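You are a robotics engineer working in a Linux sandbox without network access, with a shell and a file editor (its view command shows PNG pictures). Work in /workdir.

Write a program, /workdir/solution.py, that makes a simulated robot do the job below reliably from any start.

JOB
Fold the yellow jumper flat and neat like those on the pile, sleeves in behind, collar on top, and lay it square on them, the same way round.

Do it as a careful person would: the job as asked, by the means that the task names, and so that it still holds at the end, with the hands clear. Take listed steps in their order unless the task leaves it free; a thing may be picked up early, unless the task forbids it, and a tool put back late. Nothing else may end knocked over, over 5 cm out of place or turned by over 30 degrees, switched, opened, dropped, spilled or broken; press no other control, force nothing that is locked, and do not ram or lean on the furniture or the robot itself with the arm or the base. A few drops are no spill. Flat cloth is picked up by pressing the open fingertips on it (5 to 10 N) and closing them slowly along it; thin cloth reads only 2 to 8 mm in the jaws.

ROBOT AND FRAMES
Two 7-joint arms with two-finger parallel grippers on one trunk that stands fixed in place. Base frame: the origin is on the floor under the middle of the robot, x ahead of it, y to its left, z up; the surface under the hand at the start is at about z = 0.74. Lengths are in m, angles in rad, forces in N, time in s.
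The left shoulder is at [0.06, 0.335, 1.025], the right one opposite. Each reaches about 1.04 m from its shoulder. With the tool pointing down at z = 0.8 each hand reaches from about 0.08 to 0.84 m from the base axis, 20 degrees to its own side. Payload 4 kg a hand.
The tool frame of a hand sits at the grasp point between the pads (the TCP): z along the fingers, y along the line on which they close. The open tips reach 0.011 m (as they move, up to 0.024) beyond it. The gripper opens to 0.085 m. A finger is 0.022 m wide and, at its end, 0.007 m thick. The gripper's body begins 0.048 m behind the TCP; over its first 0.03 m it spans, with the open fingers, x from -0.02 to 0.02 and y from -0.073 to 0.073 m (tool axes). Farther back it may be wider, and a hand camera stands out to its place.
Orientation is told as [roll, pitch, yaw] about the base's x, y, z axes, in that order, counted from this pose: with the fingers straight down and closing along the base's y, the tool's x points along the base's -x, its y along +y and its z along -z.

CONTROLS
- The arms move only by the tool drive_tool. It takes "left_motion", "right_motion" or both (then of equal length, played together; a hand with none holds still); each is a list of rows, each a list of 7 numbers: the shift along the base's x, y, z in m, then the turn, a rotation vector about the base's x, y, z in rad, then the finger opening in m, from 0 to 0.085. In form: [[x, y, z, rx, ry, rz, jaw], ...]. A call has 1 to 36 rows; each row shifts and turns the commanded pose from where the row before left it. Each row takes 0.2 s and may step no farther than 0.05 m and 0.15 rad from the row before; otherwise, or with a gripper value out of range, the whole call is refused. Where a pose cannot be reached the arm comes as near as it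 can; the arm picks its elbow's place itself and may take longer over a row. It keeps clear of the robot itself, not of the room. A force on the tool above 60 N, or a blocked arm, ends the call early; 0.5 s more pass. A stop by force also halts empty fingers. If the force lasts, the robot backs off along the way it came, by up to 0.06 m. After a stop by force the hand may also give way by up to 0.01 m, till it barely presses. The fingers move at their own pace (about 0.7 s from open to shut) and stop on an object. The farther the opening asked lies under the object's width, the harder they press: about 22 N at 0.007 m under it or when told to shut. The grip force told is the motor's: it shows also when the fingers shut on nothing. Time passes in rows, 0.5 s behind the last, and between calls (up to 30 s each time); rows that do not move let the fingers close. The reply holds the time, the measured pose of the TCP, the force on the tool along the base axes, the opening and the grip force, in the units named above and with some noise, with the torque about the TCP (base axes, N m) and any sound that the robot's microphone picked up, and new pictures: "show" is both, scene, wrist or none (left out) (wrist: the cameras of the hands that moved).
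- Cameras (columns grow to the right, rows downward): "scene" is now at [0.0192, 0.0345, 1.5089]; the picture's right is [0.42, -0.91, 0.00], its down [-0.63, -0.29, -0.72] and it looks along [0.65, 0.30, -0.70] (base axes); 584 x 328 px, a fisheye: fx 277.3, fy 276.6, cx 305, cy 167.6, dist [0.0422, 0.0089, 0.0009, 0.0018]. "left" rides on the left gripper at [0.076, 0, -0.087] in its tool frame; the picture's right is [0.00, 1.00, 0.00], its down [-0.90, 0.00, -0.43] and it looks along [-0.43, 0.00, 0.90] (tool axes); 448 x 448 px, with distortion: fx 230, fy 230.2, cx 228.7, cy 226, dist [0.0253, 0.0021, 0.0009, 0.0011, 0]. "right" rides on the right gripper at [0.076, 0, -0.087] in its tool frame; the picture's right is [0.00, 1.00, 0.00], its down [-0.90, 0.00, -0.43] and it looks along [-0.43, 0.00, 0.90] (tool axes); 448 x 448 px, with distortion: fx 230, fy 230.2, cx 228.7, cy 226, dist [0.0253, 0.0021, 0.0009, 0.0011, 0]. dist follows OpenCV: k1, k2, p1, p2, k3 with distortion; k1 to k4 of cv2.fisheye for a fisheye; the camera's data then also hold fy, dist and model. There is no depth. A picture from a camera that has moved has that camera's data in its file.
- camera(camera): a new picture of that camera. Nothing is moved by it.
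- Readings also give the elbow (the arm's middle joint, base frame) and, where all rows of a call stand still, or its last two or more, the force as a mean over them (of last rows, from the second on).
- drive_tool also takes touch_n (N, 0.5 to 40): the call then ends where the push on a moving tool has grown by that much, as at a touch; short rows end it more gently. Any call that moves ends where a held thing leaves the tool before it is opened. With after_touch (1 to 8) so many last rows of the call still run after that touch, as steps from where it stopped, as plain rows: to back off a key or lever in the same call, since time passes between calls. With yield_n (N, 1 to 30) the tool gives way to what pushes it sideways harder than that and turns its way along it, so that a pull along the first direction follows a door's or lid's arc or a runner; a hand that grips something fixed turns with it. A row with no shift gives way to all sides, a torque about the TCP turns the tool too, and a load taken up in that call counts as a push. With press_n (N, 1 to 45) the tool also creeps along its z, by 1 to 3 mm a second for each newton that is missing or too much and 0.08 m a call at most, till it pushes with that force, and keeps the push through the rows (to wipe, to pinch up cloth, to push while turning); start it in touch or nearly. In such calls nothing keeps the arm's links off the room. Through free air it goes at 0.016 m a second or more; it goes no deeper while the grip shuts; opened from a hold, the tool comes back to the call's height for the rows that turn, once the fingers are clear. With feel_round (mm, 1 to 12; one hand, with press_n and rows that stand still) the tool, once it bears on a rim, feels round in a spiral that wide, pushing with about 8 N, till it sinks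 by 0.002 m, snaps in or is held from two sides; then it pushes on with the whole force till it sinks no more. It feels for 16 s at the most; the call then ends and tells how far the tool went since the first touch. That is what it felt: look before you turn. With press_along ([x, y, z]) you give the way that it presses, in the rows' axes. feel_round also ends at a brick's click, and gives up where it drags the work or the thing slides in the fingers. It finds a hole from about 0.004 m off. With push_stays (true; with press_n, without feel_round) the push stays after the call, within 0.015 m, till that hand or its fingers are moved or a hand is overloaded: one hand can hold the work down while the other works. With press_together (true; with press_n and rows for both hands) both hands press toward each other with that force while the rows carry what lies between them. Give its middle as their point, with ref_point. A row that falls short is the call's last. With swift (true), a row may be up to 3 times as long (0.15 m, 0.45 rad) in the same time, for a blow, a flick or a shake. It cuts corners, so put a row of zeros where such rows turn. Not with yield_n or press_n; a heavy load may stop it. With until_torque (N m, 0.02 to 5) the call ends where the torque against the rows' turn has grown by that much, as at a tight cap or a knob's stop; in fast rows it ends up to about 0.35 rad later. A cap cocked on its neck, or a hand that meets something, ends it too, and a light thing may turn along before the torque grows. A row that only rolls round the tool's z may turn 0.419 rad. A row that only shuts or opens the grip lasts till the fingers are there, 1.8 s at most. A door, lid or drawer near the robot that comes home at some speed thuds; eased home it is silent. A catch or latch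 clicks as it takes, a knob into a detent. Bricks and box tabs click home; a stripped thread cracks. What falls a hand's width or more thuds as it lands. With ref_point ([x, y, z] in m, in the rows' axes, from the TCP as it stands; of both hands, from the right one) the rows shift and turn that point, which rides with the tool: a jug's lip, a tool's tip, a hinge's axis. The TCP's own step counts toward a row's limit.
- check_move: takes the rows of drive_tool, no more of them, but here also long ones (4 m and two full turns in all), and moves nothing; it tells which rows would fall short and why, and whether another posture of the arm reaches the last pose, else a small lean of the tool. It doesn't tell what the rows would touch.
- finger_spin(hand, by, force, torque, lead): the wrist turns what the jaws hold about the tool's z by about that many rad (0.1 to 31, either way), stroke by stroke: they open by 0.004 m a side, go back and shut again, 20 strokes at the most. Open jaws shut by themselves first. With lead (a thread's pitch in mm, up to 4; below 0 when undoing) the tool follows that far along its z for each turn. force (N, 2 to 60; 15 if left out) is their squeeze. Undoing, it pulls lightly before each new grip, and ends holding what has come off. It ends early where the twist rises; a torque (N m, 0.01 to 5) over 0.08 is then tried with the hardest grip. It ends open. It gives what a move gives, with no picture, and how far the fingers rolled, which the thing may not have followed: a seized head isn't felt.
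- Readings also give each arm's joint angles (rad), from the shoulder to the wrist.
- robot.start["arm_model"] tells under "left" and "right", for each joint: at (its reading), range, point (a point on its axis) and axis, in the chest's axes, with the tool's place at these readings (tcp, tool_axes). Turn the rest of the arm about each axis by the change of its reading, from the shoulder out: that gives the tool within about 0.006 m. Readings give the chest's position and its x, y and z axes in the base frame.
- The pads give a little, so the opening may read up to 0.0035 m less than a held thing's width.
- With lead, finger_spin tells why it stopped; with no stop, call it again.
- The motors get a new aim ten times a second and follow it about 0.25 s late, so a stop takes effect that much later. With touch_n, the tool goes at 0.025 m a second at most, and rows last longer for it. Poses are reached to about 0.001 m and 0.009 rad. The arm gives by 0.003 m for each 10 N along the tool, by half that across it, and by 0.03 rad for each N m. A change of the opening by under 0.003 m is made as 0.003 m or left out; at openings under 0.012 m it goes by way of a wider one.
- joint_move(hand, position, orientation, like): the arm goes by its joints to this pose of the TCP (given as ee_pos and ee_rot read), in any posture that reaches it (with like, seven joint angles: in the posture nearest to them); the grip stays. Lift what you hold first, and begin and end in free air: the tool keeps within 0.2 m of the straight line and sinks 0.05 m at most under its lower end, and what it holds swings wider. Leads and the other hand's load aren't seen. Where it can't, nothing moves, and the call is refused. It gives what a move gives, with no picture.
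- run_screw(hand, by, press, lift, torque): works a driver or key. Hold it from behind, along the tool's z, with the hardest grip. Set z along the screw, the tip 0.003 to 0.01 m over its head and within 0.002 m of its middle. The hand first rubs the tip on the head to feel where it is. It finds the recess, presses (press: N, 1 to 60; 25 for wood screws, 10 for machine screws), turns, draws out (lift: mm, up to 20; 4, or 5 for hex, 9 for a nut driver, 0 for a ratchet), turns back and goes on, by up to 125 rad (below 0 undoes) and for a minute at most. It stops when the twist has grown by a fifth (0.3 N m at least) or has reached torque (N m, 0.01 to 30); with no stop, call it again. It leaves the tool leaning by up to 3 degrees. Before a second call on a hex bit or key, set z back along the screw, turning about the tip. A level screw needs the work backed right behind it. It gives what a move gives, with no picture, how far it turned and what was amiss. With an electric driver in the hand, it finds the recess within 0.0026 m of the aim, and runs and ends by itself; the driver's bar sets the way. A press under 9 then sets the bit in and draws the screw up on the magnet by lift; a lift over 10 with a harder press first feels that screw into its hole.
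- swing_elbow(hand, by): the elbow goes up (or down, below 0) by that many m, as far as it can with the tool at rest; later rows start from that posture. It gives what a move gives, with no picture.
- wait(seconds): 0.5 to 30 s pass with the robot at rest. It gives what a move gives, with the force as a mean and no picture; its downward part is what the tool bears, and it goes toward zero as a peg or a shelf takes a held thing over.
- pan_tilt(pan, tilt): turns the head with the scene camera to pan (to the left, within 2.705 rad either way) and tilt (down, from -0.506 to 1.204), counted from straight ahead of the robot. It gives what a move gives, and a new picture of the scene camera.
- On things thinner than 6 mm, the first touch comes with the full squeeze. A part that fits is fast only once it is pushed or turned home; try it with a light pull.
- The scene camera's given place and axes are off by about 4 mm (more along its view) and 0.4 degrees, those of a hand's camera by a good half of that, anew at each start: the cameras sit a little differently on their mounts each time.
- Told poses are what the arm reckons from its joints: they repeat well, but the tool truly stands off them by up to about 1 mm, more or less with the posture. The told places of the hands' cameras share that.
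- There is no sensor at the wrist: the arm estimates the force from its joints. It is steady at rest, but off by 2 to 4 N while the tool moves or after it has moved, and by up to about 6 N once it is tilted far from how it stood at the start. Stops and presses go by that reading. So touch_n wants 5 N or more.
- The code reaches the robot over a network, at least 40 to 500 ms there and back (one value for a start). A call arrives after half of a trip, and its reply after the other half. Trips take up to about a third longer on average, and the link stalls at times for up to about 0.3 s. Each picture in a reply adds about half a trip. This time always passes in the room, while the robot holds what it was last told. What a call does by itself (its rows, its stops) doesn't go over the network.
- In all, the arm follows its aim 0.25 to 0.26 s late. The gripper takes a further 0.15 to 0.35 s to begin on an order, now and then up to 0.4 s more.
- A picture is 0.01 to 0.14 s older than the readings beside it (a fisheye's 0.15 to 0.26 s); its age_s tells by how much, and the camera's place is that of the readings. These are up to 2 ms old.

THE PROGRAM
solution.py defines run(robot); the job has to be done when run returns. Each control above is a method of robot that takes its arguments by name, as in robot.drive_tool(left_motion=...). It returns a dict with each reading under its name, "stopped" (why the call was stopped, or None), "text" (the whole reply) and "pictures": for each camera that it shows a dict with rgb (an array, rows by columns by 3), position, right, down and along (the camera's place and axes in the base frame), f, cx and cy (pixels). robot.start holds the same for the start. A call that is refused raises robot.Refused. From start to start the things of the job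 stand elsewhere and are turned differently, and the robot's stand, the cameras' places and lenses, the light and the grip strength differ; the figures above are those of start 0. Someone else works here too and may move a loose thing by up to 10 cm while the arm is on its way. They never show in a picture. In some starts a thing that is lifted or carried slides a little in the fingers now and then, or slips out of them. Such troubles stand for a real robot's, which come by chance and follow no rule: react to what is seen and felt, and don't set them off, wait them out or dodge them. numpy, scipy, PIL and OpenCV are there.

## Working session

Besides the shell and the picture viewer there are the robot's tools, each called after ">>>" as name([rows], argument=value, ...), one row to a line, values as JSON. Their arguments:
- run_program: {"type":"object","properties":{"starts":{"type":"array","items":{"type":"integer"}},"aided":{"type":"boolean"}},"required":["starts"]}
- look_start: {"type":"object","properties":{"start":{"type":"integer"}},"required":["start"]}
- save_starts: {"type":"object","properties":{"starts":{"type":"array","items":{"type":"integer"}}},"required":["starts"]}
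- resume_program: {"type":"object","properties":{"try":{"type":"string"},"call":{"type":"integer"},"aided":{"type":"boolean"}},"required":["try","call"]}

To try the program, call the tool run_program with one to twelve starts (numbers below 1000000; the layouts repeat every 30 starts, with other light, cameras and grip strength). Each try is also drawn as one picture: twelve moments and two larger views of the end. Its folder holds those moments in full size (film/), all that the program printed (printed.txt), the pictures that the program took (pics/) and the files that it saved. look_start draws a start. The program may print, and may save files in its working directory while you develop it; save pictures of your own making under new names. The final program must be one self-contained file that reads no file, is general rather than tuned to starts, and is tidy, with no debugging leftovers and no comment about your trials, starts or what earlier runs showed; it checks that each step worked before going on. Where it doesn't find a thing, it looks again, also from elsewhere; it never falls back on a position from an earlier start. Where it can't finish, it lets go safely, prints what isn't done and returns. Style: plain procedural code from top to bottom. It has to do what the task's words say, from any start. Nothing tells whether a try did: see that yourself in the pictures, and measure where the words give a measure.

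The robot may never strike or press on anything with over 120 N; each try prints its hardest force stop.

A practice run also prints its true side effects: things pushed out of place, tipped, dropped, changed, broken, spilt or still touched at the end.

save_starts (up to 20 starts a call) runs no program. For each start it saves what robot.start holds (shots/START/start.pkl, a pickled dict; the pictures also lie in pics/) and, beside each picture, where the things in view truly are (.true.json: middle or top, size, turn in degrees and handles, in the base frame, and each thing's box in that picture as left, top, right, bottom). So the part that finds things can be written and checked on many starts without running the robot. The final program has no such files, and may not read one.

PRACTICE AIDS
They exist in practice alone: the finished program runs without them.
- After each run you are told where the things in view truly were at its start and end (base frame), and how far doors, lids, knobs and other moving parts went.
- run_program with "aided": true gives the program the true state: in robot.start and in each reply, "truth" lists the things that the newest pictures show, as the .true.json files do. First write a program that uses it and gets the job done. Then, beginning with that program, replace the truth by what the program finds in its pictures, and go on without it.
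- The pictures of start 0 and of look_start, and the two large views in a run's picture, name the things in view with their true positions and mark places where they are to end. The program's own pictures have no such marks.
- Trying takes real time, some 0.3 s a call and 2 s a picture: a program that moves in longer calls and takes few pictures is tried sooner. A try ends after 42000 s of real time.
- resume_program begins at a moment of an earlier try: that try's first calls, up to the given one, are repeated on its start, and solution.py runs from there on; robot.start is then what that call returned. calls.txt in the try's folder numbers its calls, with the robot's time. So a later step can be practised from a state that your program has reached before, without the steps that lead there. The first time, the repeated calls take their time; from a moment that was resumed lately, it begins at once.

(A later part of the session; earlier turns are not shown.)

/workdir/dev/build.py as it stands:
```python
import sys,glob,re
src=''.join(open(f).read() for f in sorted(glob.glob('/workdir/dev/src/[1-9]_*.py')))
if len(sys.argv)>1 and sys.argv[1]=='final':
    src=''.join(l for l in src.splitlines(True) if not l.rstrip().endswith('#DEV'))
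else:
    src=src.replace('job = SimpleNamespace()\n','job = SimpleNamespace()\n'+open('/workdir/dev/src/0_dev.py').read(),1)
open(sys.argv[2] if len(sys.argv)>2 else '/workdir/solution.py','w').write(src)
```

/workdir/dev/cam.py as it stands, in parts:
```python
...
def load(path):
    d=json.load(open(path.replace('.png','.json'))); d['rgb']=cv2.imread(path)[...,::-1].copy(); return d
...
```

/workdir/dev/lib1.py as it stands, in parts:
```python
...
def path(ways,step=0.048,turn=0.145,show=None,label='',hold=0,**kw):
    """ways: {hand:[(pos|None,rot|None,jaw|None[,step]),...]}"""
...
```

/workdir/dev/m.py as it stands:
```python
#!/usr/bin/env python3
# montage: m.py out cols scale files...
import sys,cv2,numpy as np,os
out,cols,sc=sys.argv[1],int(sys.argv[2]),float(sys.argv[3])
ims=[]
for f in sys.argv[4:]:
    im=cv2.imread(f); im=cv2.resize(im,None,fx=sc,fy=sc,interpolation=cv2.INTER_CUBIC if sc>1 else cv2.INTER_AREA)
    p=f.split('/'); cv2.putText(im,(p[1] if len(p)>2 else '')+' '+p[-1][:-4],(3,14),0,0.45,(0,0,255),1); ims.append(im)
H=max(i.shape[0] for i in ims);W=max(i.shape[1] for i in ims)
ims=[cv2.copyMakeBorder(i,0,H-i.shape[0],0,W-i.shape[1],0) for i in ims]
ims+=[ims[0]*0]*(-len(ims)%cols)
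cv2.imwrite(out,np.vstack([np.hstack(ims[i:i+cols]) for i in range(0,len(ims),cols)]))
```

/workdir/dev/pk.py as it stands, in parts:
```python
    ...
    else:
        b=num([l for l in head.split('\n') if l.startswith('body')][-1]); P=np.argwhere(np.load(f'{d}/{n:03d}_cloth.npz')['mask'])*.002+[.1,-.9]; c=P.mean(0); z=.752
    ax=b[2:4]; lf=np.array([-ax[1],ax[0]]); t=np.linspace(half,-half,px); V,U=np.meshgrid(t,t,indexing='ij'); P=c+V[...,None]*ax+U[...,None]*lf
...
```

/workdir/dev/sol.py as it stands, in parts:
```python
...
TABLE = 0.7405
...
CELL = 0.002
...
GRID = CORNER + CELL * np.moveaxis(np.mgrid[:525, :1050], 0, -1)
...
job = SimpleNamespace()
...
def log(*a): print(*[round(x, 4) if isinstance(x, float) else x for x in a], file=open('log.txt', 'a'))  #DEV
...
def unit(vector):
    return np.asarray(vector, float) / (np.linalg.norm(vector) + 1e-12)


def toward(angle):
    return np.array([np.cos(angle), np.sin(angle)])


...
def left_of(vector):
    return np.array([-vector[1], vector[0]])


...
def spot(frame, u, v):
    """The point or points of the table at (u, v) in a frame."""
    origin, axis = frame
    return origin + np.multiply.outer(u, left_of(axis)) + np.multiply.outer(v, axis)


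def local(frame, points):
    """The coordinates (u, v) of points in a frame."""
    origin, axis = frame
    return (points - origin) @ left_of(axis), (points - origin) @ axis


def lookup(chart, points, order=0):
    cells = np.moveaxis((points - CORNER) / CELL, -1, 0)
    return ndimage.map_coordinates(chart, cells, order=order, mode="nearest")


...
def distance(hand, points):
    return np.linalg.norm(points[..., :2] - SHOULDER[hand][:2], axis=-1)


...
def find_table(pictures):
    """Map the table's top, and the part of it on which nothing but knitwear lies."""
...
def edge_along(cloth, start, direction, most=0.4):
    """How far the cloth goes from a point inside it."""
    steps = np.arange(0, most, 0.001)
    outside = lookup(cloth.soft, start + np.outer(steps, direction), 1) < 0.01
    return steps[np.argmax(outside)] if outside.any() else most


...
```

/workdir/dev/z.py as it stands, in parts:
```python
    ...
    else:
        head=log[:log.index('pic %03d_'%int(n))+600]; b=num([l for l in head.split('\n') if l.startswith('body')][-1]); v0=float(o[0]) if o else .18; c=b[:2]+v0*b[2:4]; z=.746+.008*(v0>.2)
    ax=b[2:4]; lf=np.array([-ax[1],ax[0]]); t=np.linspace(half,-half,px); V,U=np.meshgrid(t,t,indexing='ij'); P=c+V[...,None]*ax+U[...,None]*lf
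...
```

View /workdir/dev/o.png

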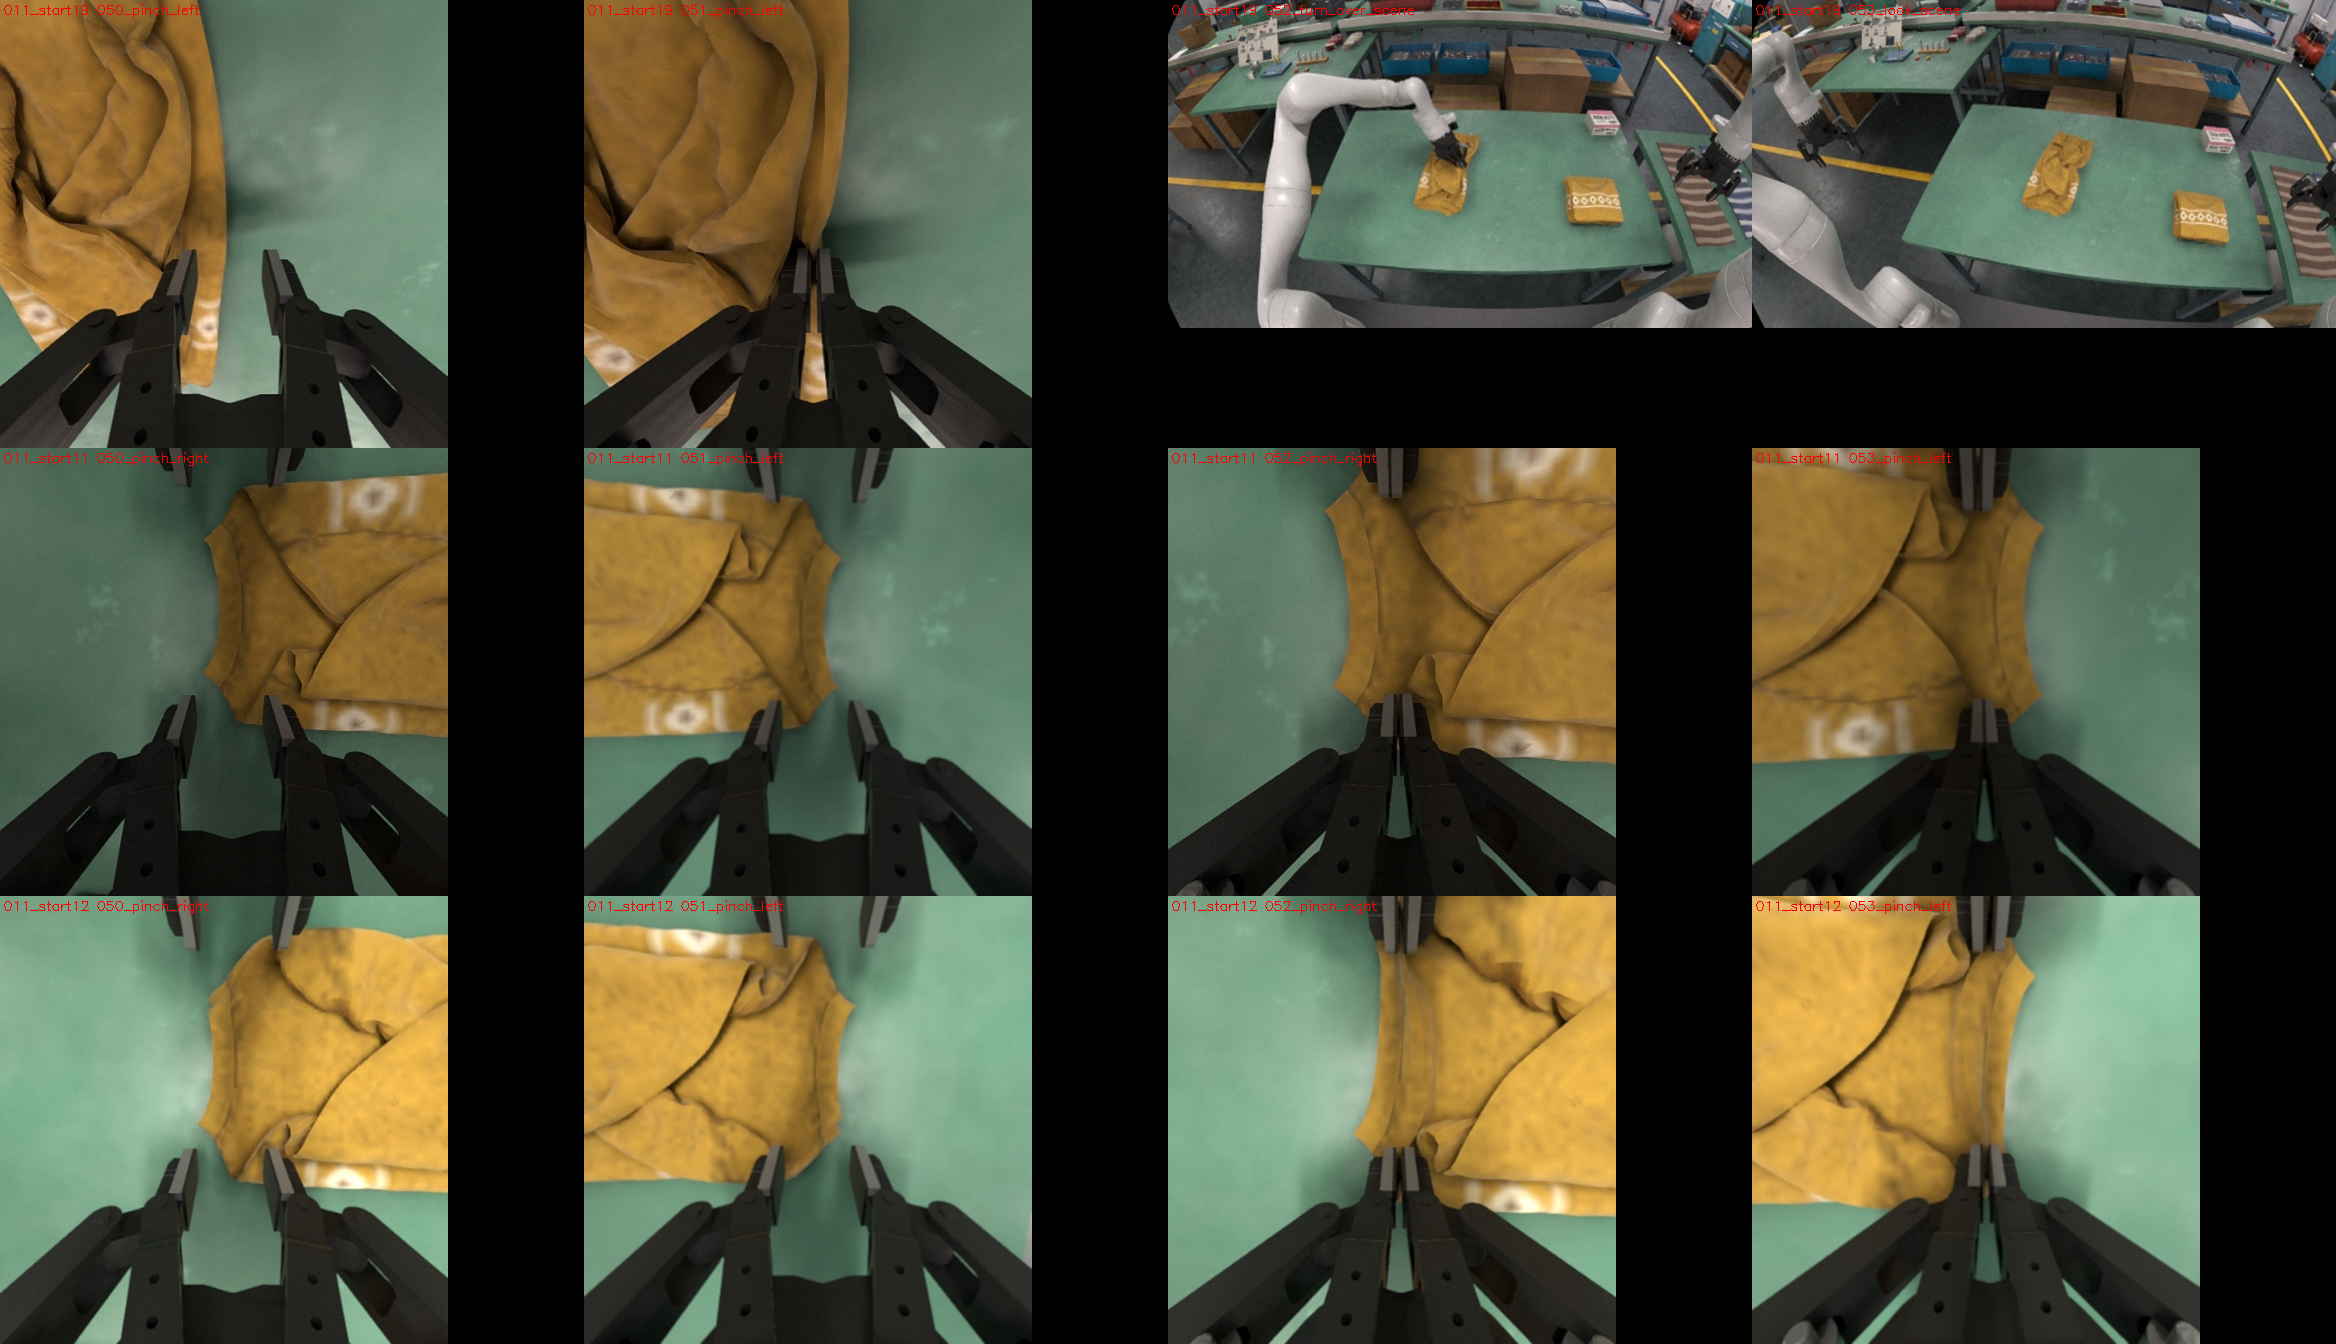

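View /workdir/dev/a.png

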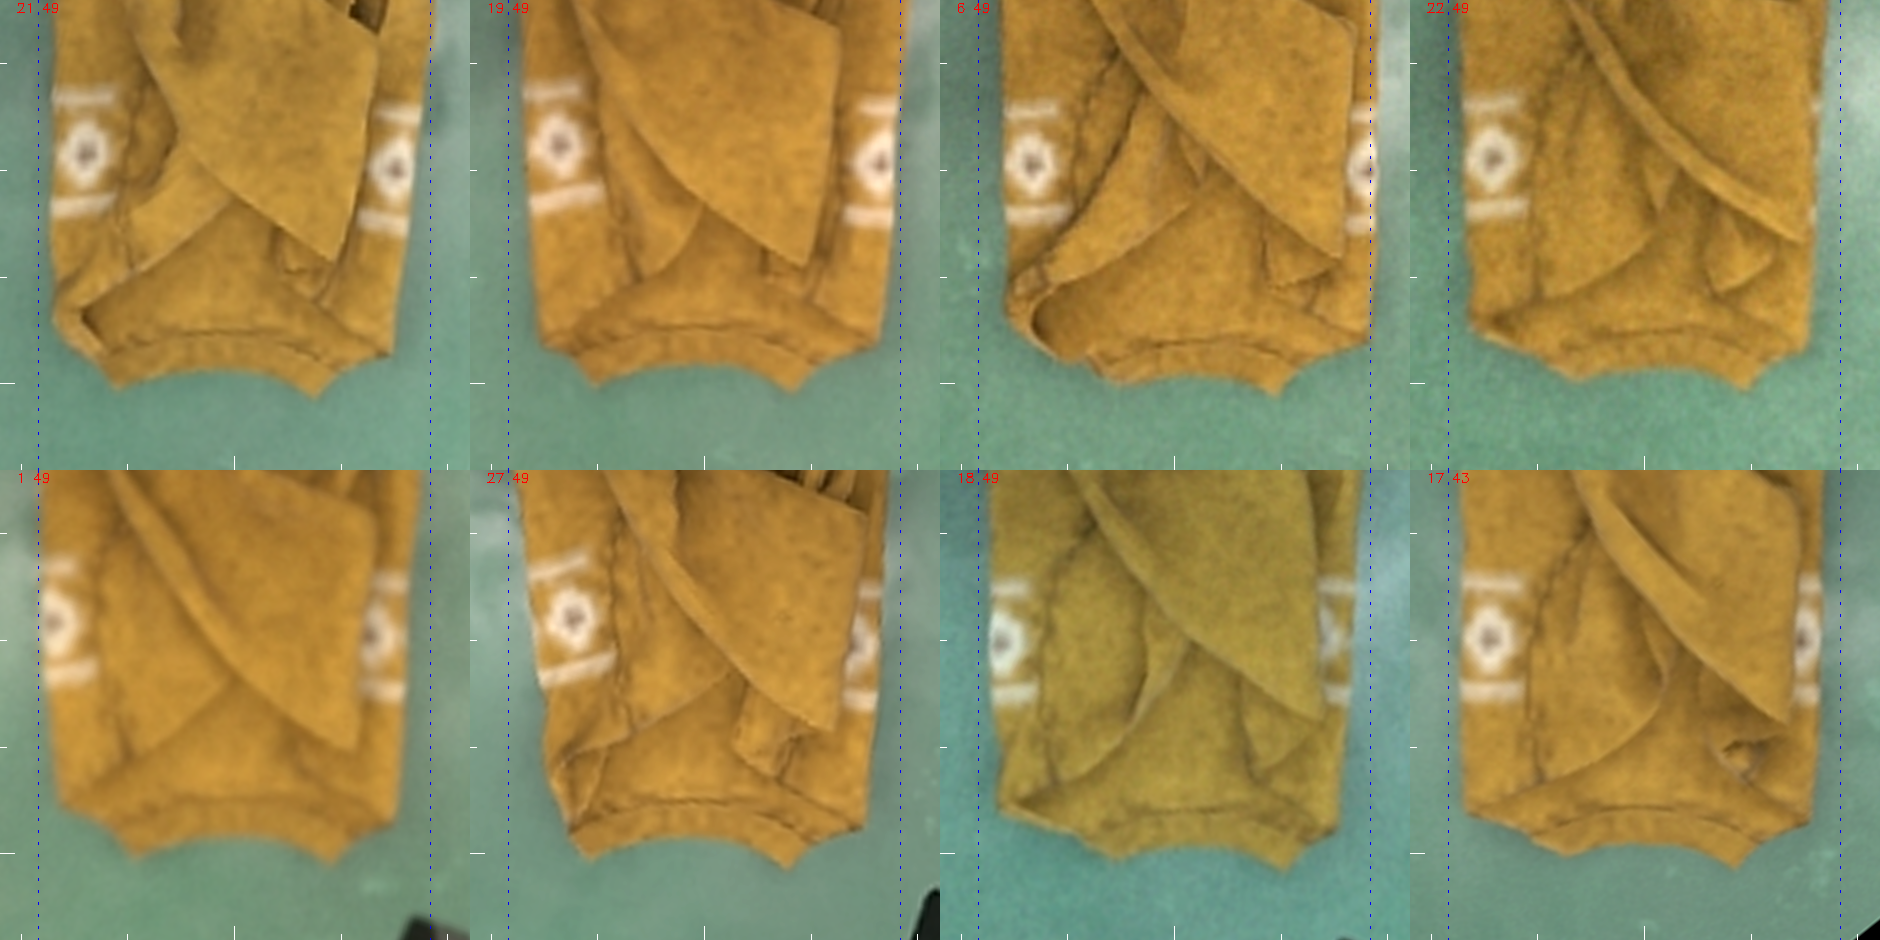

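```bash
cd /workdir; cat dev/t1.py; for s in 21 16 19 6 12 25 18 22 1 17 27 11; do echo "== $s"; grep -E "^side" runs/011_start$s/log.txt | tail -2 | cut -c1-170;  grep -E "^GRIP" runs/011_start$s/log.txt | awk '{printf "%s%s/%s ", $2,$3,$5; if(NF>9) printf "%s%s/%s ",$9,$10,$12; printf "| "}'; echo; done
```

```text
import sys,pickle,glob,json; sys.path.insert(0,'/workdir/dev')
from sol import *
import sol; sol.log=lambda *a:None
costs=[]
sol.log=lambda *a: costs.append(a[1][0]) if a[0]=='place' else None
ims=[]
for i in range(30):
    s=pickle.load(open(f'/workdir/shots/{i}/start.pkl','rb')); P=s['pictures']
    t=json.load(open(glob.glob(f'/workdir/shots/{i}/pics/*scene.true.json')[0])); t=t['things'] if isinstance(t,dict) else t
    h=[x for x in t if x['name']=='yellow jumper'][0]; p=max([x for x in t if 'folded' in x['name']],key=lambda x:x['centre'][2])
    ok=find_table([P['scene']]); ax=toward(np.radians(p['yaw']+90)); job.pile_top=.791; job.middle=np.array(h['centre'][:2])
    job.pile=(np.array(p['centre'][:2]),ax); job.pile_foot=np.zeros(2); job.side=1 if ax[0]>0 else -1
    pl=0
    im=colours(P['scene'],GRID,TABLE).clip(0,255).astype(np.uint8); im[~job.table]//=3; im[job.table&~job.free]=(255,0,0)
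    u,v=local(job.pile,GRID); free=job.table&(np.maximum(abs(u),abs(v))>.107); job.room=CELL*(ndimage.distance_transform_edt(free)-ndimage.distance_transform_edt(~free))
    costs.clear(); t0=time.time()
    def dr(f,pts,c): cv2.polylines(im,[np.array([((spot(f,*q)-CORNER)/CELL)[::-1] for q in pts]).astype(np.int32)],False,c,4)
    taker='left' if job.side>0 else 'right'
    f=place_for_trail(taker); dr(f,[(0,0),(0,.34),(.03,.31)],(255,255,255))
    f=place_for_folding(job.side); dr(f,[(.047,0),(.128,.04),(.33,.27),(.3,.3),(.14,.145),(.125,.345),(-.125,.345),(-.14,.145),(-.3,.3),(-.33,.27),(-.128,.04),(-.047,0),(.047,0)],(255,0,255))
    print(i,round(pl,2),np.round(costs,1),end=' | '); im=cv2.resize(im[::-1,::-1],None,fx=.3,fy=.3,interpolation=cv2.INTER_AREA); cv2.putText(im,str(i),(3,14),0,.5,(255,255,0),1); ims.append(im)
print(time.time()-t0)
cv2.imwrite('/workdir/dev/a.png',np.vstack([np.hstack(ims[i:i+5]) for i in range(0,30,5)])[...,::-1])
== 21
side 1 [88. 88. 86. 87. 87. 86. 87. 86. 86. 86. 85. 85. 83. 82. 80.]
side -1 [82. 83. 79. 84. 91. 95. 96. 95. 96. 94. 93. 88. 85. 80. 76.]
r5.3/0.00 | l4.6/0.00 | l2.3/0.04 r2.3/0.04 | l3.0/0.03 | l4.2/0.12 | l2.3/0.03 | r2.3/0.07 | l4.6/0.03 | l3.0/0.21 | l0.0/0.36 r2.7/0.36 | l1.5/0.33 r3.0/0.33 | l4.2/0.36 r4.9/0.36 | 
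== 16
side 1 [82. 83. 82. 86. 89. 90. 92. 94. 96. 97. 96. 97. 94. 93. 92.]
side -1 [82. 81. 81. 83. 82. 83. 85. 86. 86. 86. 88. 88. 86. 83. 79.]
r5.9/0.00 | l4.3/0.00 | l3.7/0.04 r4.0/0.04 | l4.0/0.03 | l3.1/0.24 | r4.3/0.03 | r2.5/0.27 | l3.7/0.03 | r4.0/0.03 | l1.5/0.36 r1.5/0.36 | l8.1/0.14 r5.9/0.14 | 
== 19
side 1 [84. 85. 86. 88. 88. 89. 89. 89. 88. 87. 86. 85. 84. 82. 82.]
side -1 [ 89.  88.  83.  89.  95.  97. 104.  99.  98.  96.  93.  91.  89.  85.
r5.5/0.00 | l4.8/0.00 | l2.3/0.04 r2.3/0.04 | l3.2/0.03 | l3.2/0.15 | l2.8/0.03 | r2.8/0.12 | l3.9/0.03 | l3.7/0.18 | l2.8/0.03 | l0.0/0.36 r0.0/0.36 | l0.0/0.36 r0.0/0.36 | l0.0/0.36 r1.6/0.36 | 
== 6
side 1 [80. 81. 82. 83. 84. 84. 85. 85. 84. 84. 83. 82. 80. 79. 78.]
side -1 [ 96.  94.  90.  97. 102. 100.  97.  95.  93.  90.  87.  84.  83.  83.
r5.7/0.00 | l4.9/0.00 | l3.0/0.04 r3.0/0.04 | l3.0/0.03 | l4.2/0.07 | l3.0/0.03 | r3.4/0.03 | l5.3/0.03 | l3.0/0.03 | l0.0/0.03 | l4.2/0.03 | l3.0/0.24 r0.0/0.24 | l4.2/0.24 r1.9/0.24 | l3.4/0.24 r3.4/0.24 | 
== 12
side 1 [90. 90. 88. 87. 89. 89. 91. 91. 92. 92. 90. 88. 84. 83. 82.]
side -1 [92. 91. 86. 91. 95. 96. 96. 95. 94. 94. 93. 91. 88. 84. 80.]
r5.9/0.00 | l4.0/0.00 | l2.9/0.04 r2.9/0.04 | l4.3/0.03 | l3.6/0.09 | r4.0/0.03 | r3.2/0.33 | l3.6/0.03 | r3.6/0.03 | l2.9/0.36 r2.9/0.36 | l6.5/0.14 r7.9/0.14 | 
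== 25
side 1 [87. 85. 82. 88. 92. 92. 94. 94. 94. 94. 93. 92. 91. 89. 86.]
side -1 [80. 81. 79. 79. 84. 87. 89. 90. 90. 90. 89. 86. 83. 80. 77.]
r5.6/0.00 | l3.9/0.00 | l2.8/0.04 r2.8/0.04 | r3.6/0.03 | l2.5/0.03 | r3.1/0.03 | r3.1/0.12 | r2.8/0.03 | r3.6/0.07 | l0.0/0.24 r3.1/0.24 | l2.0/0.24 r0.0/0.24 | l2.5/0.24 r2.8/0.24 | l4.5/0.03 | r5.3/0.03 | 
== 18
side 1 [84. 82. 80. 83. 87. 88. 88. 87. 86. 86. 85. 83. 81. 79. 77.]
side -1 [80. 82. 82. 84. 85. 86. 88. 88. 88. 88. 86. 84. 81. 79. 77.]
r5.9/0.00 | l3.9/0.00 | l3.5/0.04 r2.3/0.04 | l2.7/0.03 | l2.7/0.03 | l2.7/0.03 | l3.5/0.15 | l3.1/0.03 | r3.9/0.03 | l2.0/0.33 r1.6/0.33 | l3.5/0.36 r2.3/0.78 | 
== 22
side 1 [85. 85. 86. 87. 89. 89. 90. 90. 90. 91. 91. 90. 89. 86. 85.]
side -1 [81. 81. 82. 83. 84. 86. 87. 88. 89. 88. 88. 87. 86. 84. 81.]
r4.7/0.00 | l3.9/0.00 | l2.3/0.04 r2.3/0.04 | l3.6/0.03 | l2.3/0.03 | l3.9/0.03 | r3.1/0.03 | l3.9/0.03 | l2.3/0.03 | l2.1/0.36 r1.6/0.36 | r4.7/0.18 | l5.2/0.03 | 
== 1
side 1 [90. 90. 84. 87. 94. 94. 95. 94. 93. 92. 91. 89. 88. 86. 83.]
side -1 [82. 82. 82. 83. 86. 89. 90. 90. 89. 88. 86. 84. 83. 82. 82.]
r4.7/0.00 | l4.0/0.00 | l2.5/0.04 r2.5/0.04 | l3.7/0.03 | l2.8/0.09 | l3.1/0.03 | l3.1/0.21 | l4.0/0.03 | l2.8/0.51 | l0.0/0.36 r2.5/0.36 | l0.0/0.36 r1.2/0.36 | l0.0/0.36 r1.2/0.36 | 
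== 17
side 1 [89. 88. 86. 87. 87. 88. 89. 88. 84. 83. 83. 82. 80. 78. 77.]
side -1 [83. 82. 79. 84. 85. 84. 85. 86. 85. 85. 85. 83. 81. 79. 77.]
l6.1/0.00 | r4.8/0.00 | l1.9/0.04 r2.4/0.04 | r3.2/0.03 l2.9/0.03 | l3.5/0.03 r2.4/0.03 | r3.5/0.03 | l3.2/0.03 | l1.6/0.36 r2.9/0.36 | l4.8/0.03 | r4.0/0.03 | 
== 27
side 1 [77. 77. 81. 84. 86. 88. 92. 96. 98. 98. 96. 95. 91. 87. 82.]
side -1 [82. 84. 84. 85. 87. 88. 88. 88. 88. 86. 86. 81. 77. 73. 69.]
r6.0/0.27 | l4.4/0.00 | l2.7/0.04 r3.2/0.04 | l3.6/0.03 | l3.2/0.03 | l4.4/0.03 | l2.4/0.12 | l4.0/0.03 | l2.7/0.04 | l2.0/0.36 r3.2/0.36 | l4.0/0.36 r3.6/0.87 | 
== 11
side 1 [86. 86. 86. 86. 90. 90. 90. 89. 89. 87. 85. 84. 83. 79. 81.]
side -1 [88. 87. 80. 87. 93. 94. 95. 95. 94. 93. 90. 87. 85. 84. 84.]
r4.7/0.12 | l4.3/0.24 | l4.3/0.04 r4.3/0.04 | l3.7/0.03 | l2.5/0.04 | l3.7/0.03 | l1.9/0.03 | l3.7/0.03 | l4.0/0.03 | l0.0/0.36 r1.2/0.36 | l0.0/0.36 r0.0/0.36 | l0.0/0.36 r0.0/0.36 | 
```

```bash
cd /workdir; python3 dev/build.py dev dev/sol.py; cd dev; python3 t1.py 2>&1 | tail -3; python3 - <<'EOF'
import json,glob,numpy as np
for i in range(30):
    t=json.load(open(glob.glob(f'/workdir/shots/{i}/pics/*scene.true.json')[0])); t=t['things'] if isinstance(t,dict) else t
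    h=[x for x in t if x['name']=='yellow jumper'][0]; p=max([x for x in t if 'folded' in x['name']],key=lambda x:x['centre'][2])
    c=np.array(p['centre'][:2]); a=np.radians(p['yaw']+90); ax=np.array([np.cos(a),np.sin(a)]); lf=np.array([-ax[1],ax[0]])
    s=1 if ax[0]>0 else -1
    L=c+.04*ax+s*.065*lf; R=c+.04*ax-s*.065*lf
    print(i,'pile',c.round(2),'ang',round(np.degrees(a)+180)%360-180,'heap',np.round(h['centre'][:2],2),'dL %.2f dR %.2f'%(np.linalg.norm(L-[.06,.335]),np.linalg.norm(R-[.06,-.335])),[x['name'] for x in t if 'jumper' not in x['name']])
EOF
```

```text
0 0 [ 1.3 11.7] | 1 0 [0.1 0.7] | 2 0 [0.1 1. ] | 3 0 [ 0.8 13.8] | 4 0 [0.2 2.1] | 5 0 [0.1 0.3] | 6 0 [0.  0.9] | 7 0 [0.1 0.7] | 8 0 [0.7 4.6] | 9 0 [0.2 7.7] | 10 0 [0.1 1.7] | 11 0 [0.2 2.4] | 12 0 [0.1 0.5] | 13 0 [0.3 3.8] | 14 0 [0.  0.1] | 15 0 [ 1.2 12.1] | 16 0 [0.  0.4] | 17 0 [0.  0.1] | 18 0 [0.1 0.5] | 19 0 [0.  0.3] | 20 0 [0.8 3.6] | 21 0 [0.  0.3] | 22 0 [0.1 0.2] | 23 0 [0.1 1.5] | 24 0 [0.1 1.7] | 25 0 [0.1 0.4] | 26 0 [0.9 5.2] | 27 0 [0.5 3.1] | 28 0 [0.1 0.5] | 29 0 [0.3 2.9] | 0.7842519283294678
0 pile [0.54 0.08] ang 16 heap [0.52 0.44] dL 0.53 dR 0.65 []
1 pile [ 0.51 -0.24] ang 3 heap [0.57 0.18] dL 0.71 dR 0.50 []
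2 pile [ 0.63 -0.34] ang -9 heap [ 0.64 -0.06] dL 0.88 dR 0.60 []
3 pile [0.52 0.14] ang 13 heap [0.5  0.39] dL 0.49 dR 0.66 []
4 pile [ 0.54 -0.08] ang -1 heap [0.51 0.18] dL 0.63 dR 0.55 []
5 pile [0.6  0.48] ang 160 heap [0.67 0.27] dL 0.57 dR 0.91 []
6 pile [ 0.47 -0.34] ang -23 heap [0.47 0.03] dL 0.79 dR 0.43 []
7 pile [ 0.6  -0.39] ang 13 heap [ 0.63 -0.04] dL 0.86 dR 0.60 []
8 pile [ 0.58 -0.05] ang 29 heap [0.64 0.34] dL 0.60 dR 0.63 []
9 pile [0.37 0.22] ang -3 heap [0.45 0.49] dL 0.36 dR 0.60 []
10 pile [ 0.59 -0.24] ang 27 heap [0.6  0.13] dL 0.74 dR 0.60 []
11 pile [ 0.45 -0.  ] ang -1 heap [0.52 0.32] dL 0.51 dR 0.50 []
12 pile [ 0.46 -0.3 ] ang 6 heap [ 0.49 -0.02] dL 0.71 dR 0.45 []
13 pile [0.45 0.06] ang -7 heap [0.53 0.35] dL 0.49 dR 0.53 []
14 pile [0.74 0.49] ang -175 heap [0.64 0.16] dL 0.67 dR 0.99 []
15 pile [0.57 0.06] ang 18 heap [0.58 0.36] dL 0.57 dR 0.67 []
16 pile [ 0.5 -0.4] ang 4 heap [ 0.53 -0.02] dL 0.83 dR 0.51 []
17 pile [0.69 0.31] ang 176 heap [ 0.62 -0.09] dL 0.60 dR 0.83 []
18 pile [ 0.48 -0.27] ang 3 heap [ 0.53 -0.01] dL 0.70 dR 0.46 []
19 pile [ 0.5  -0.38] ang -3 heap [ 0.5  -0.04] dL 0.81 dR 0.49 []
20 pile [0.49 0.03] ang 35 heap [0.52 0.46] dL 0.48 dR 0.60 []
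21 pile [ 0.44 -0.4 ] ang -3 heap [0.48 0.01] dL 0.79 dR 0.44 []
22 pile [ 0.38 -0.31] ang 8 heap [ 0.41 -0.07] dL 0.68 dR 0.38 []
23 pile [ 0.57 -0.1 ] ang -2 heap [0.47 0.17] dL 0.67 dR 0.58 []
24 pile [ 0.66 -0.33] ang 32 heap [ 0.64 -0.03] dL 0.84 dR 0.67 []
25 pile [ 0.54 -0.48] ang 31 heap [ 0.48 -0.19] dL 0.88 dR 0.57 []
26 pile [ 0.57 -0.01] ang -17 heap [0.59 0.35] dL 0.64 dR 0.59 []
27 pile [ 0.52 -0.03] ang 4 heap [0.52 0.34] dL 0.57 dR 0.56 []
28 pile [ 0.46 -0.24] ang -5 heap [ 0.54 -0.04] dL 0.68 dR 0.44 []
29 pile [ 0.55 -0.03] ang 20 heap [0.47 0.41] dL 0.58 dR 0.61 []
```

View /workdir/dev/a.png

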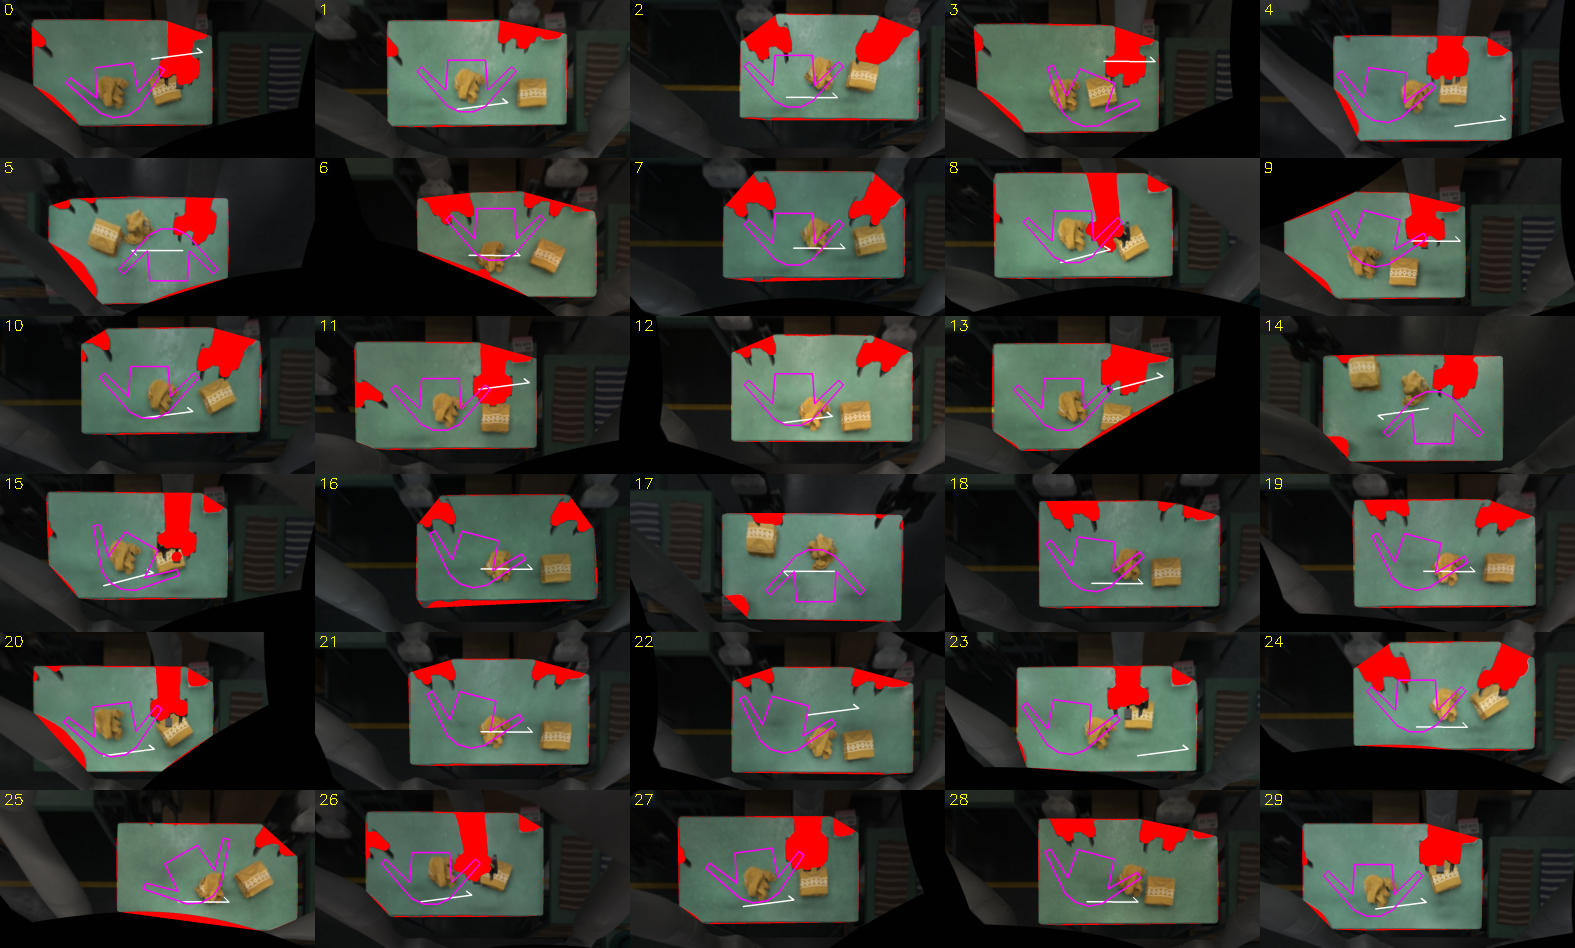

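```bash
cd /workdir/dev; cat > t3.py <<'EOF'
import sys,pickle,glob,json; sys.path.insert(0,'/workdir/dev')
from sol import *
import sol; sol.log=lambda *a:None
def setup(i):
    s=pickle.load(open(f'/workdir/shots/{i}/start.pkl','rb')); P=s['pictures']
    t=json.load(open(glob.glob(f'/workdir/shots/{i}/pics/*scene.true.json')[0])); t=t['things'] if isinstance(t,dict) else t
    h=[x for x in t if x['name']=='yellow jumper'][0]; p=max([x for x in t if 'folded' in x['name']],key=lambda x:x['centre'][2])
    find_table([P['scene']]); job.middle=np.array(h['centre'][:2]); job.pile=(np.array(p['centre'][:2]),toward(np.radians(p['yaw']+90)))
    G=GRID[job.table]; lo,hi=G.min(0),G.max(0)
    if hi[1]-lo[1]<1.15: hi[1]=lo[1]+1.2
    if hi[0]-lo[0]<.68: lo[0]=hi[0]-.7
    job.table=((GRID>lo+.005)&(GRID<hi-.005)).all(-1); job.free=job.table&~((GRID[...,0]>hi[0]-.14)&(GRID[...,1]<lo[1]+.16))
    u,v=local(job.pile,GRID); free=job.free&(np.maximum(abs(u),abs(v))>.095); job.room=CELL*(ndimage.distance_transform_edt(free)-ndimage.distance_transform_edt(~free)); job.lo,job.hi=lo,hi
if __name__=='__main__':
  for i in (0,3,8,9,13,15,20,26,27,29,11,4):
    setup(i); O=GRID[::5,::5][job.table[::5,::5]]; res={}
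    for name,angs in (('std',[.78]),('var',[0.1,.3,.55,.78,1.0,1.2])):
        best=(9,)
        for a in np.radians(np.arange(-90,60,5)):
            f=(O,toward(a)); R=lambda u,v:lookup(job.room,spot(f,u,v))
            room=np.min([R(u,v) for u in(-.14,-.07,0,.07,.14) for v in (-.05,.05,.15,.25,.365)],0)
            sl={}
            for s in(1,-1):
                sl[s]=np.array([np.min([R(s*(.134+t*np.cos(b)),.1+t*np.sin(b))-w for t,w in((.05,.055),(.12,.045),(.19,.035),(.26,.025))],0) for b in angs])
            room=np.minimum(room,np.minimum(sl[1].max(0),sl[-1].max(0)))
            d0=distance('right',spot(f,-.105,-.02)); d1=distance('right',spot(f,-.11,.35)); dl=distance('left',spot(f,.11,.35))
            c=np.max([d0+.08,d1,dl],0)+9*(room<.015); k=np.argmin(c)
            if c[k]<best[0]: best=(c[k].round(3),O[k].round(2),round(np.degrees(a)),'start %.2f end %.2f left %.2f'%(d0[k],d1[k],dl[k]),angs[np.argmax(sl[-1][:,k])])
        print(i,name,job.lo.round(2),job.hi.round(2),best)
EOF
python3 t3.py
```

```text
0 std [ 0.31 -0.22] [1.02 0.99] (np.float64(0.984), array([0.61, 0.34]), -15, 'start 0.77 end 0.98 left 0.92', 0.78)
0 var [ 0.31 -0.22] [1.02 0.99] (np.float64(0.923), array([0.49, 0.51]), -25, 'start 0.84 end 0.92 left 0.80', 1.2)
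3 std [ 0.26 -0.23] [0.99 1.01] (np.float64(1.006), array([0.58, 0.43]), -15, 'start 0.82 end 1.01 left 0.89', 0.78)
3 var [ 0.26 -0.23] [0.99 1.01] (np.float64(0.928), array([0.4 , 0.55]), -30, 'start 0.85 end 0.85 left 0.71', 0.1)
8 std [ 0.34 -0.32] [1.05 0.88] (np.float64(0.904), array([0.51, 0.46]), -50, 'start 0.82 end 0.75 left 0.76', 0.78)
8 var [ 0.34 -0.32] [1.05 0.88] (np.float64(0.797), array([0.48, 0.37]), -30, 'start 0.72 end 0.80 left 0.78', 0.1)
9 std [ 0.21 -0.17] [0.92 1.04] (np.float64(0.914), array([0.49, 0.45]), -20, 'start 0.79 end 0.91 left 0.80', 0.78)
9 var [ 0.21 -0.17] [0.92 1.04] (np.float64(0.893), array([0.51, 0.44]), -25, 'start 0.79 end 0.89 left 0.82', 1.2)
13 std [ 0.25 -0.33] [0.97 0.89] (np.float64(0.908), array([0.54, 0.31]), -15, 'start 0.70 end 0.91 left 0.85', 0.78)
13 var [ 0.25 -0.33] [0.97 0.89] (np.float64(0.847), array([0.37, 0.48]), -20, 'start 0.77 end 0.84 left 0.69', 1.2)
15 std [ 0.31 -0.32] [1.03 0.89] (np.float64(0.98), array([0.47, 0.56]), -50, 'start 0.90 end 0.78 left 0.72', 0.78)
15 var [ 0.31 -0.32] [1.03 0.89] (np.float64(0.853), array([0.45, 0.45]), -30, 'start 0.77 end 0.82 left 0.75', 0.1)
20 std [ 0.22 -0.23] [0.92 0.98] (np.float64(0.902), array([0.49, 0.43]), -20, 'start 0.77 end 0.90 left 0.80', 0.78)
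20 var [ 0.22 -0.23] [0.92 0.98] (np.float64(0.783), array([0.34, 0.42]), -25, 'start 0.70 end 0.75 left 0.64', 0.1)
26 std [ 0.3  -0.32] [1.01 0.86] (np.float64(0.878), array([0.46, 0.46]), -45, 'start 0.80 end 0.74 left 0.73', 0.78)
26 var [ 0.3  -0.32] [1.01 0.86] (np.float64(0.776), array([0.43, 0.35]), -25, 'start 0.67 end 0.78 left 0.73', 0.1)
27 std [ 0.26 -0.33] [0.97 0.88] (np.float64(0.869), array([0.42, 0.46]), -50, 'start 0.79 end 0.68 left 0.67', 0.78)
27 var [ 0.26 -0.33] [0.97 0.88] (np.float64(0.747), array([0.39, 0.36]), -30, 'start 0.67 end 0.72 left 0.69', 0.1)
29 std [ 0.21 -0.28] [0.93 0.92] (np.float64(0.823), array([0.37, 0.44]), -40, 'start 0.74 end 0.69 left 0.65', 0.78)
29 var [ 0.21 -0.28] [0.93 0.92] (np.float64(0.715), array([0.37, 0.33]), -25, 'start 0.63 end 0.72 left 0.68', 0.1)
11 std [ 0.26 -0.28] [0.98 0.94] (np.float64(0.862), array([0.55, 0.25]), -20, 'start 0.66 end 0.86 left 0.86', 0.78)
11 var [ 0.26 -0.28] [0.98 0.94] (np.float64(0.805), array([0.43, 0.4 ]), -25, 'start 0.72 end 0.81 left 0.73', 1.2)
4 std [ 0.21 -0.48] [0.91 0.71] (np.float64(0.727), array([0.35, 0.35]), -35, 'start 0.65 end 0.65 left 0.65', 0.78)
4 var [ 0.21 -0.48] [0.91 0.71] (np.float64(0.676), array([0.33, 0.31]), -25, 'start 0.60 end 0.67 left 0.64', 0.3)
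```

```bash
cd /workdir/dev; cat > t4.py <<'EOF'
import sys,re; sys.path.insert(0,'/workdir/dev')
from sol import *
num=lambda l:np.array([float(x) for x in re.findall(r'-?\d+\.\d*(?:e-?\d+)?',l)])
def load(run,s,n):
    d=f'/workdir/runs/{run}_start{s}'; z=np.load(f'{d}/{n:03d}_cloth.npz'); log=open(d+'/log.txt').read()
    head=log[:log.index('pic %03d_'%n)+600]; b=num([l for l in head.split('\n') if l.startswith('body')][-1])
    m=z['mask']; c=SimpleNamespace(mask=m,points=GRID[m],white=z['white'],chart=z['chart'],z=TABLE+.004,soft=cv2.GaussianBlur(z['chart'].astype(np.float32),(0,0),2))
    return c,(b[:2],unit(b[2:4]))
if __name__=='__main__':
  lv=np.arange(.03,.35,.03); print('v   ',(lv*1000).astype(int))
  for k in (0,5,10,15,20,25,30):
    for side in (1,-1):
        A=[]
        for s in (21,16,19,6,12,18,22,1,27,11):
            c,b=load('011',s,19+k+2*(s==16)); A.append([edge_along(c,spot(b,0,v),side*left_of(b[1])) for v in lv])
        A=np.array(A)*1000; print(k,'%2d'%side,np.median(A,0).astype(int),A.std(0).round().astype(int))
EOF
python3 t4.py; cd ..; python3 dev/z.py dev/o.png 011 4 0.21 420 19:49 19:54 6:49 6:58; python3 dev/m.py dev/a.png 3 1.1 runs/011_start16/066*.png runs/011_start12/064*.png runs/011_start17/058*.png runs/011_start22/064*.png runs/011_start16/056*.png runs/011_start21/060*.png
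```

```text
v    [ 30  60  90 120 150 180 210 240 270 300 329]
0  1 [110 180 228 258 282 152 151 149 142 135 129] [5 4 3 6 9 4 3 2 2 3 2]
0 -1 [116 183 241 280 308 148 147 146 141 134 129] [3 4 6 6 7 2 1 1 2 2 4]
5  1 [ 83  87 135 180 219  96  98 109 113 117 123] [ 3  2  6 10 14 49  3  4  4  5  5]
5 -1 [112 184 241 279 308 148 146 145 140 134 129] [2 5 6 5 8 2 1 1 2 2 4]
10  1 [ 82  86 136 180 220  98  93  91  88  85  82] [ 3  2  6 10 14 75  2  3  4  4  4]
10 -1 [113 183 240 279 310 149 146 145 139 133 127] [2 2 5 7 8 2 1 1 2 3 4]
15  1 [ 82  87 136 179 219  98  93  91  87  84  81] [ 3  2  6 10 13 76  3  3  4  4  4]
15 -1 [ 80  93 156 205 250  97 101 106 110 116 120] [ 4  5  8 12 12 12  7  8  8  7  8]
20  1 [ 81  86 135 181 222  98  92  90  86  83  79] [ 3  2  6 11 14 76  3  3  4  4  4]
20 -1 [ 79  92 157 207 250  91  93  93  88  84  81] [ 4  5  8 11 12 11  4  3  3  5  3]
25  1 [83 83 85 87 89 91 91 90 86 84 81] [3 4 4 3 3 3 3 3 4 4 4]
25 -1 [ 80  92 162 214 260  92  91  89  87  85  82] [ 5  5  8 13 11  6  4  4  3  3  4]
30  1 [82 84 85 86 88 89 89 88 87 84 82] [4 4 3 2 3 3 4 5 5 4 4]
30 -1 [80 82 83 84 89 92 92 89 88 84 82] [5 5 4 4 6 6 4 4 3 3 4]
```

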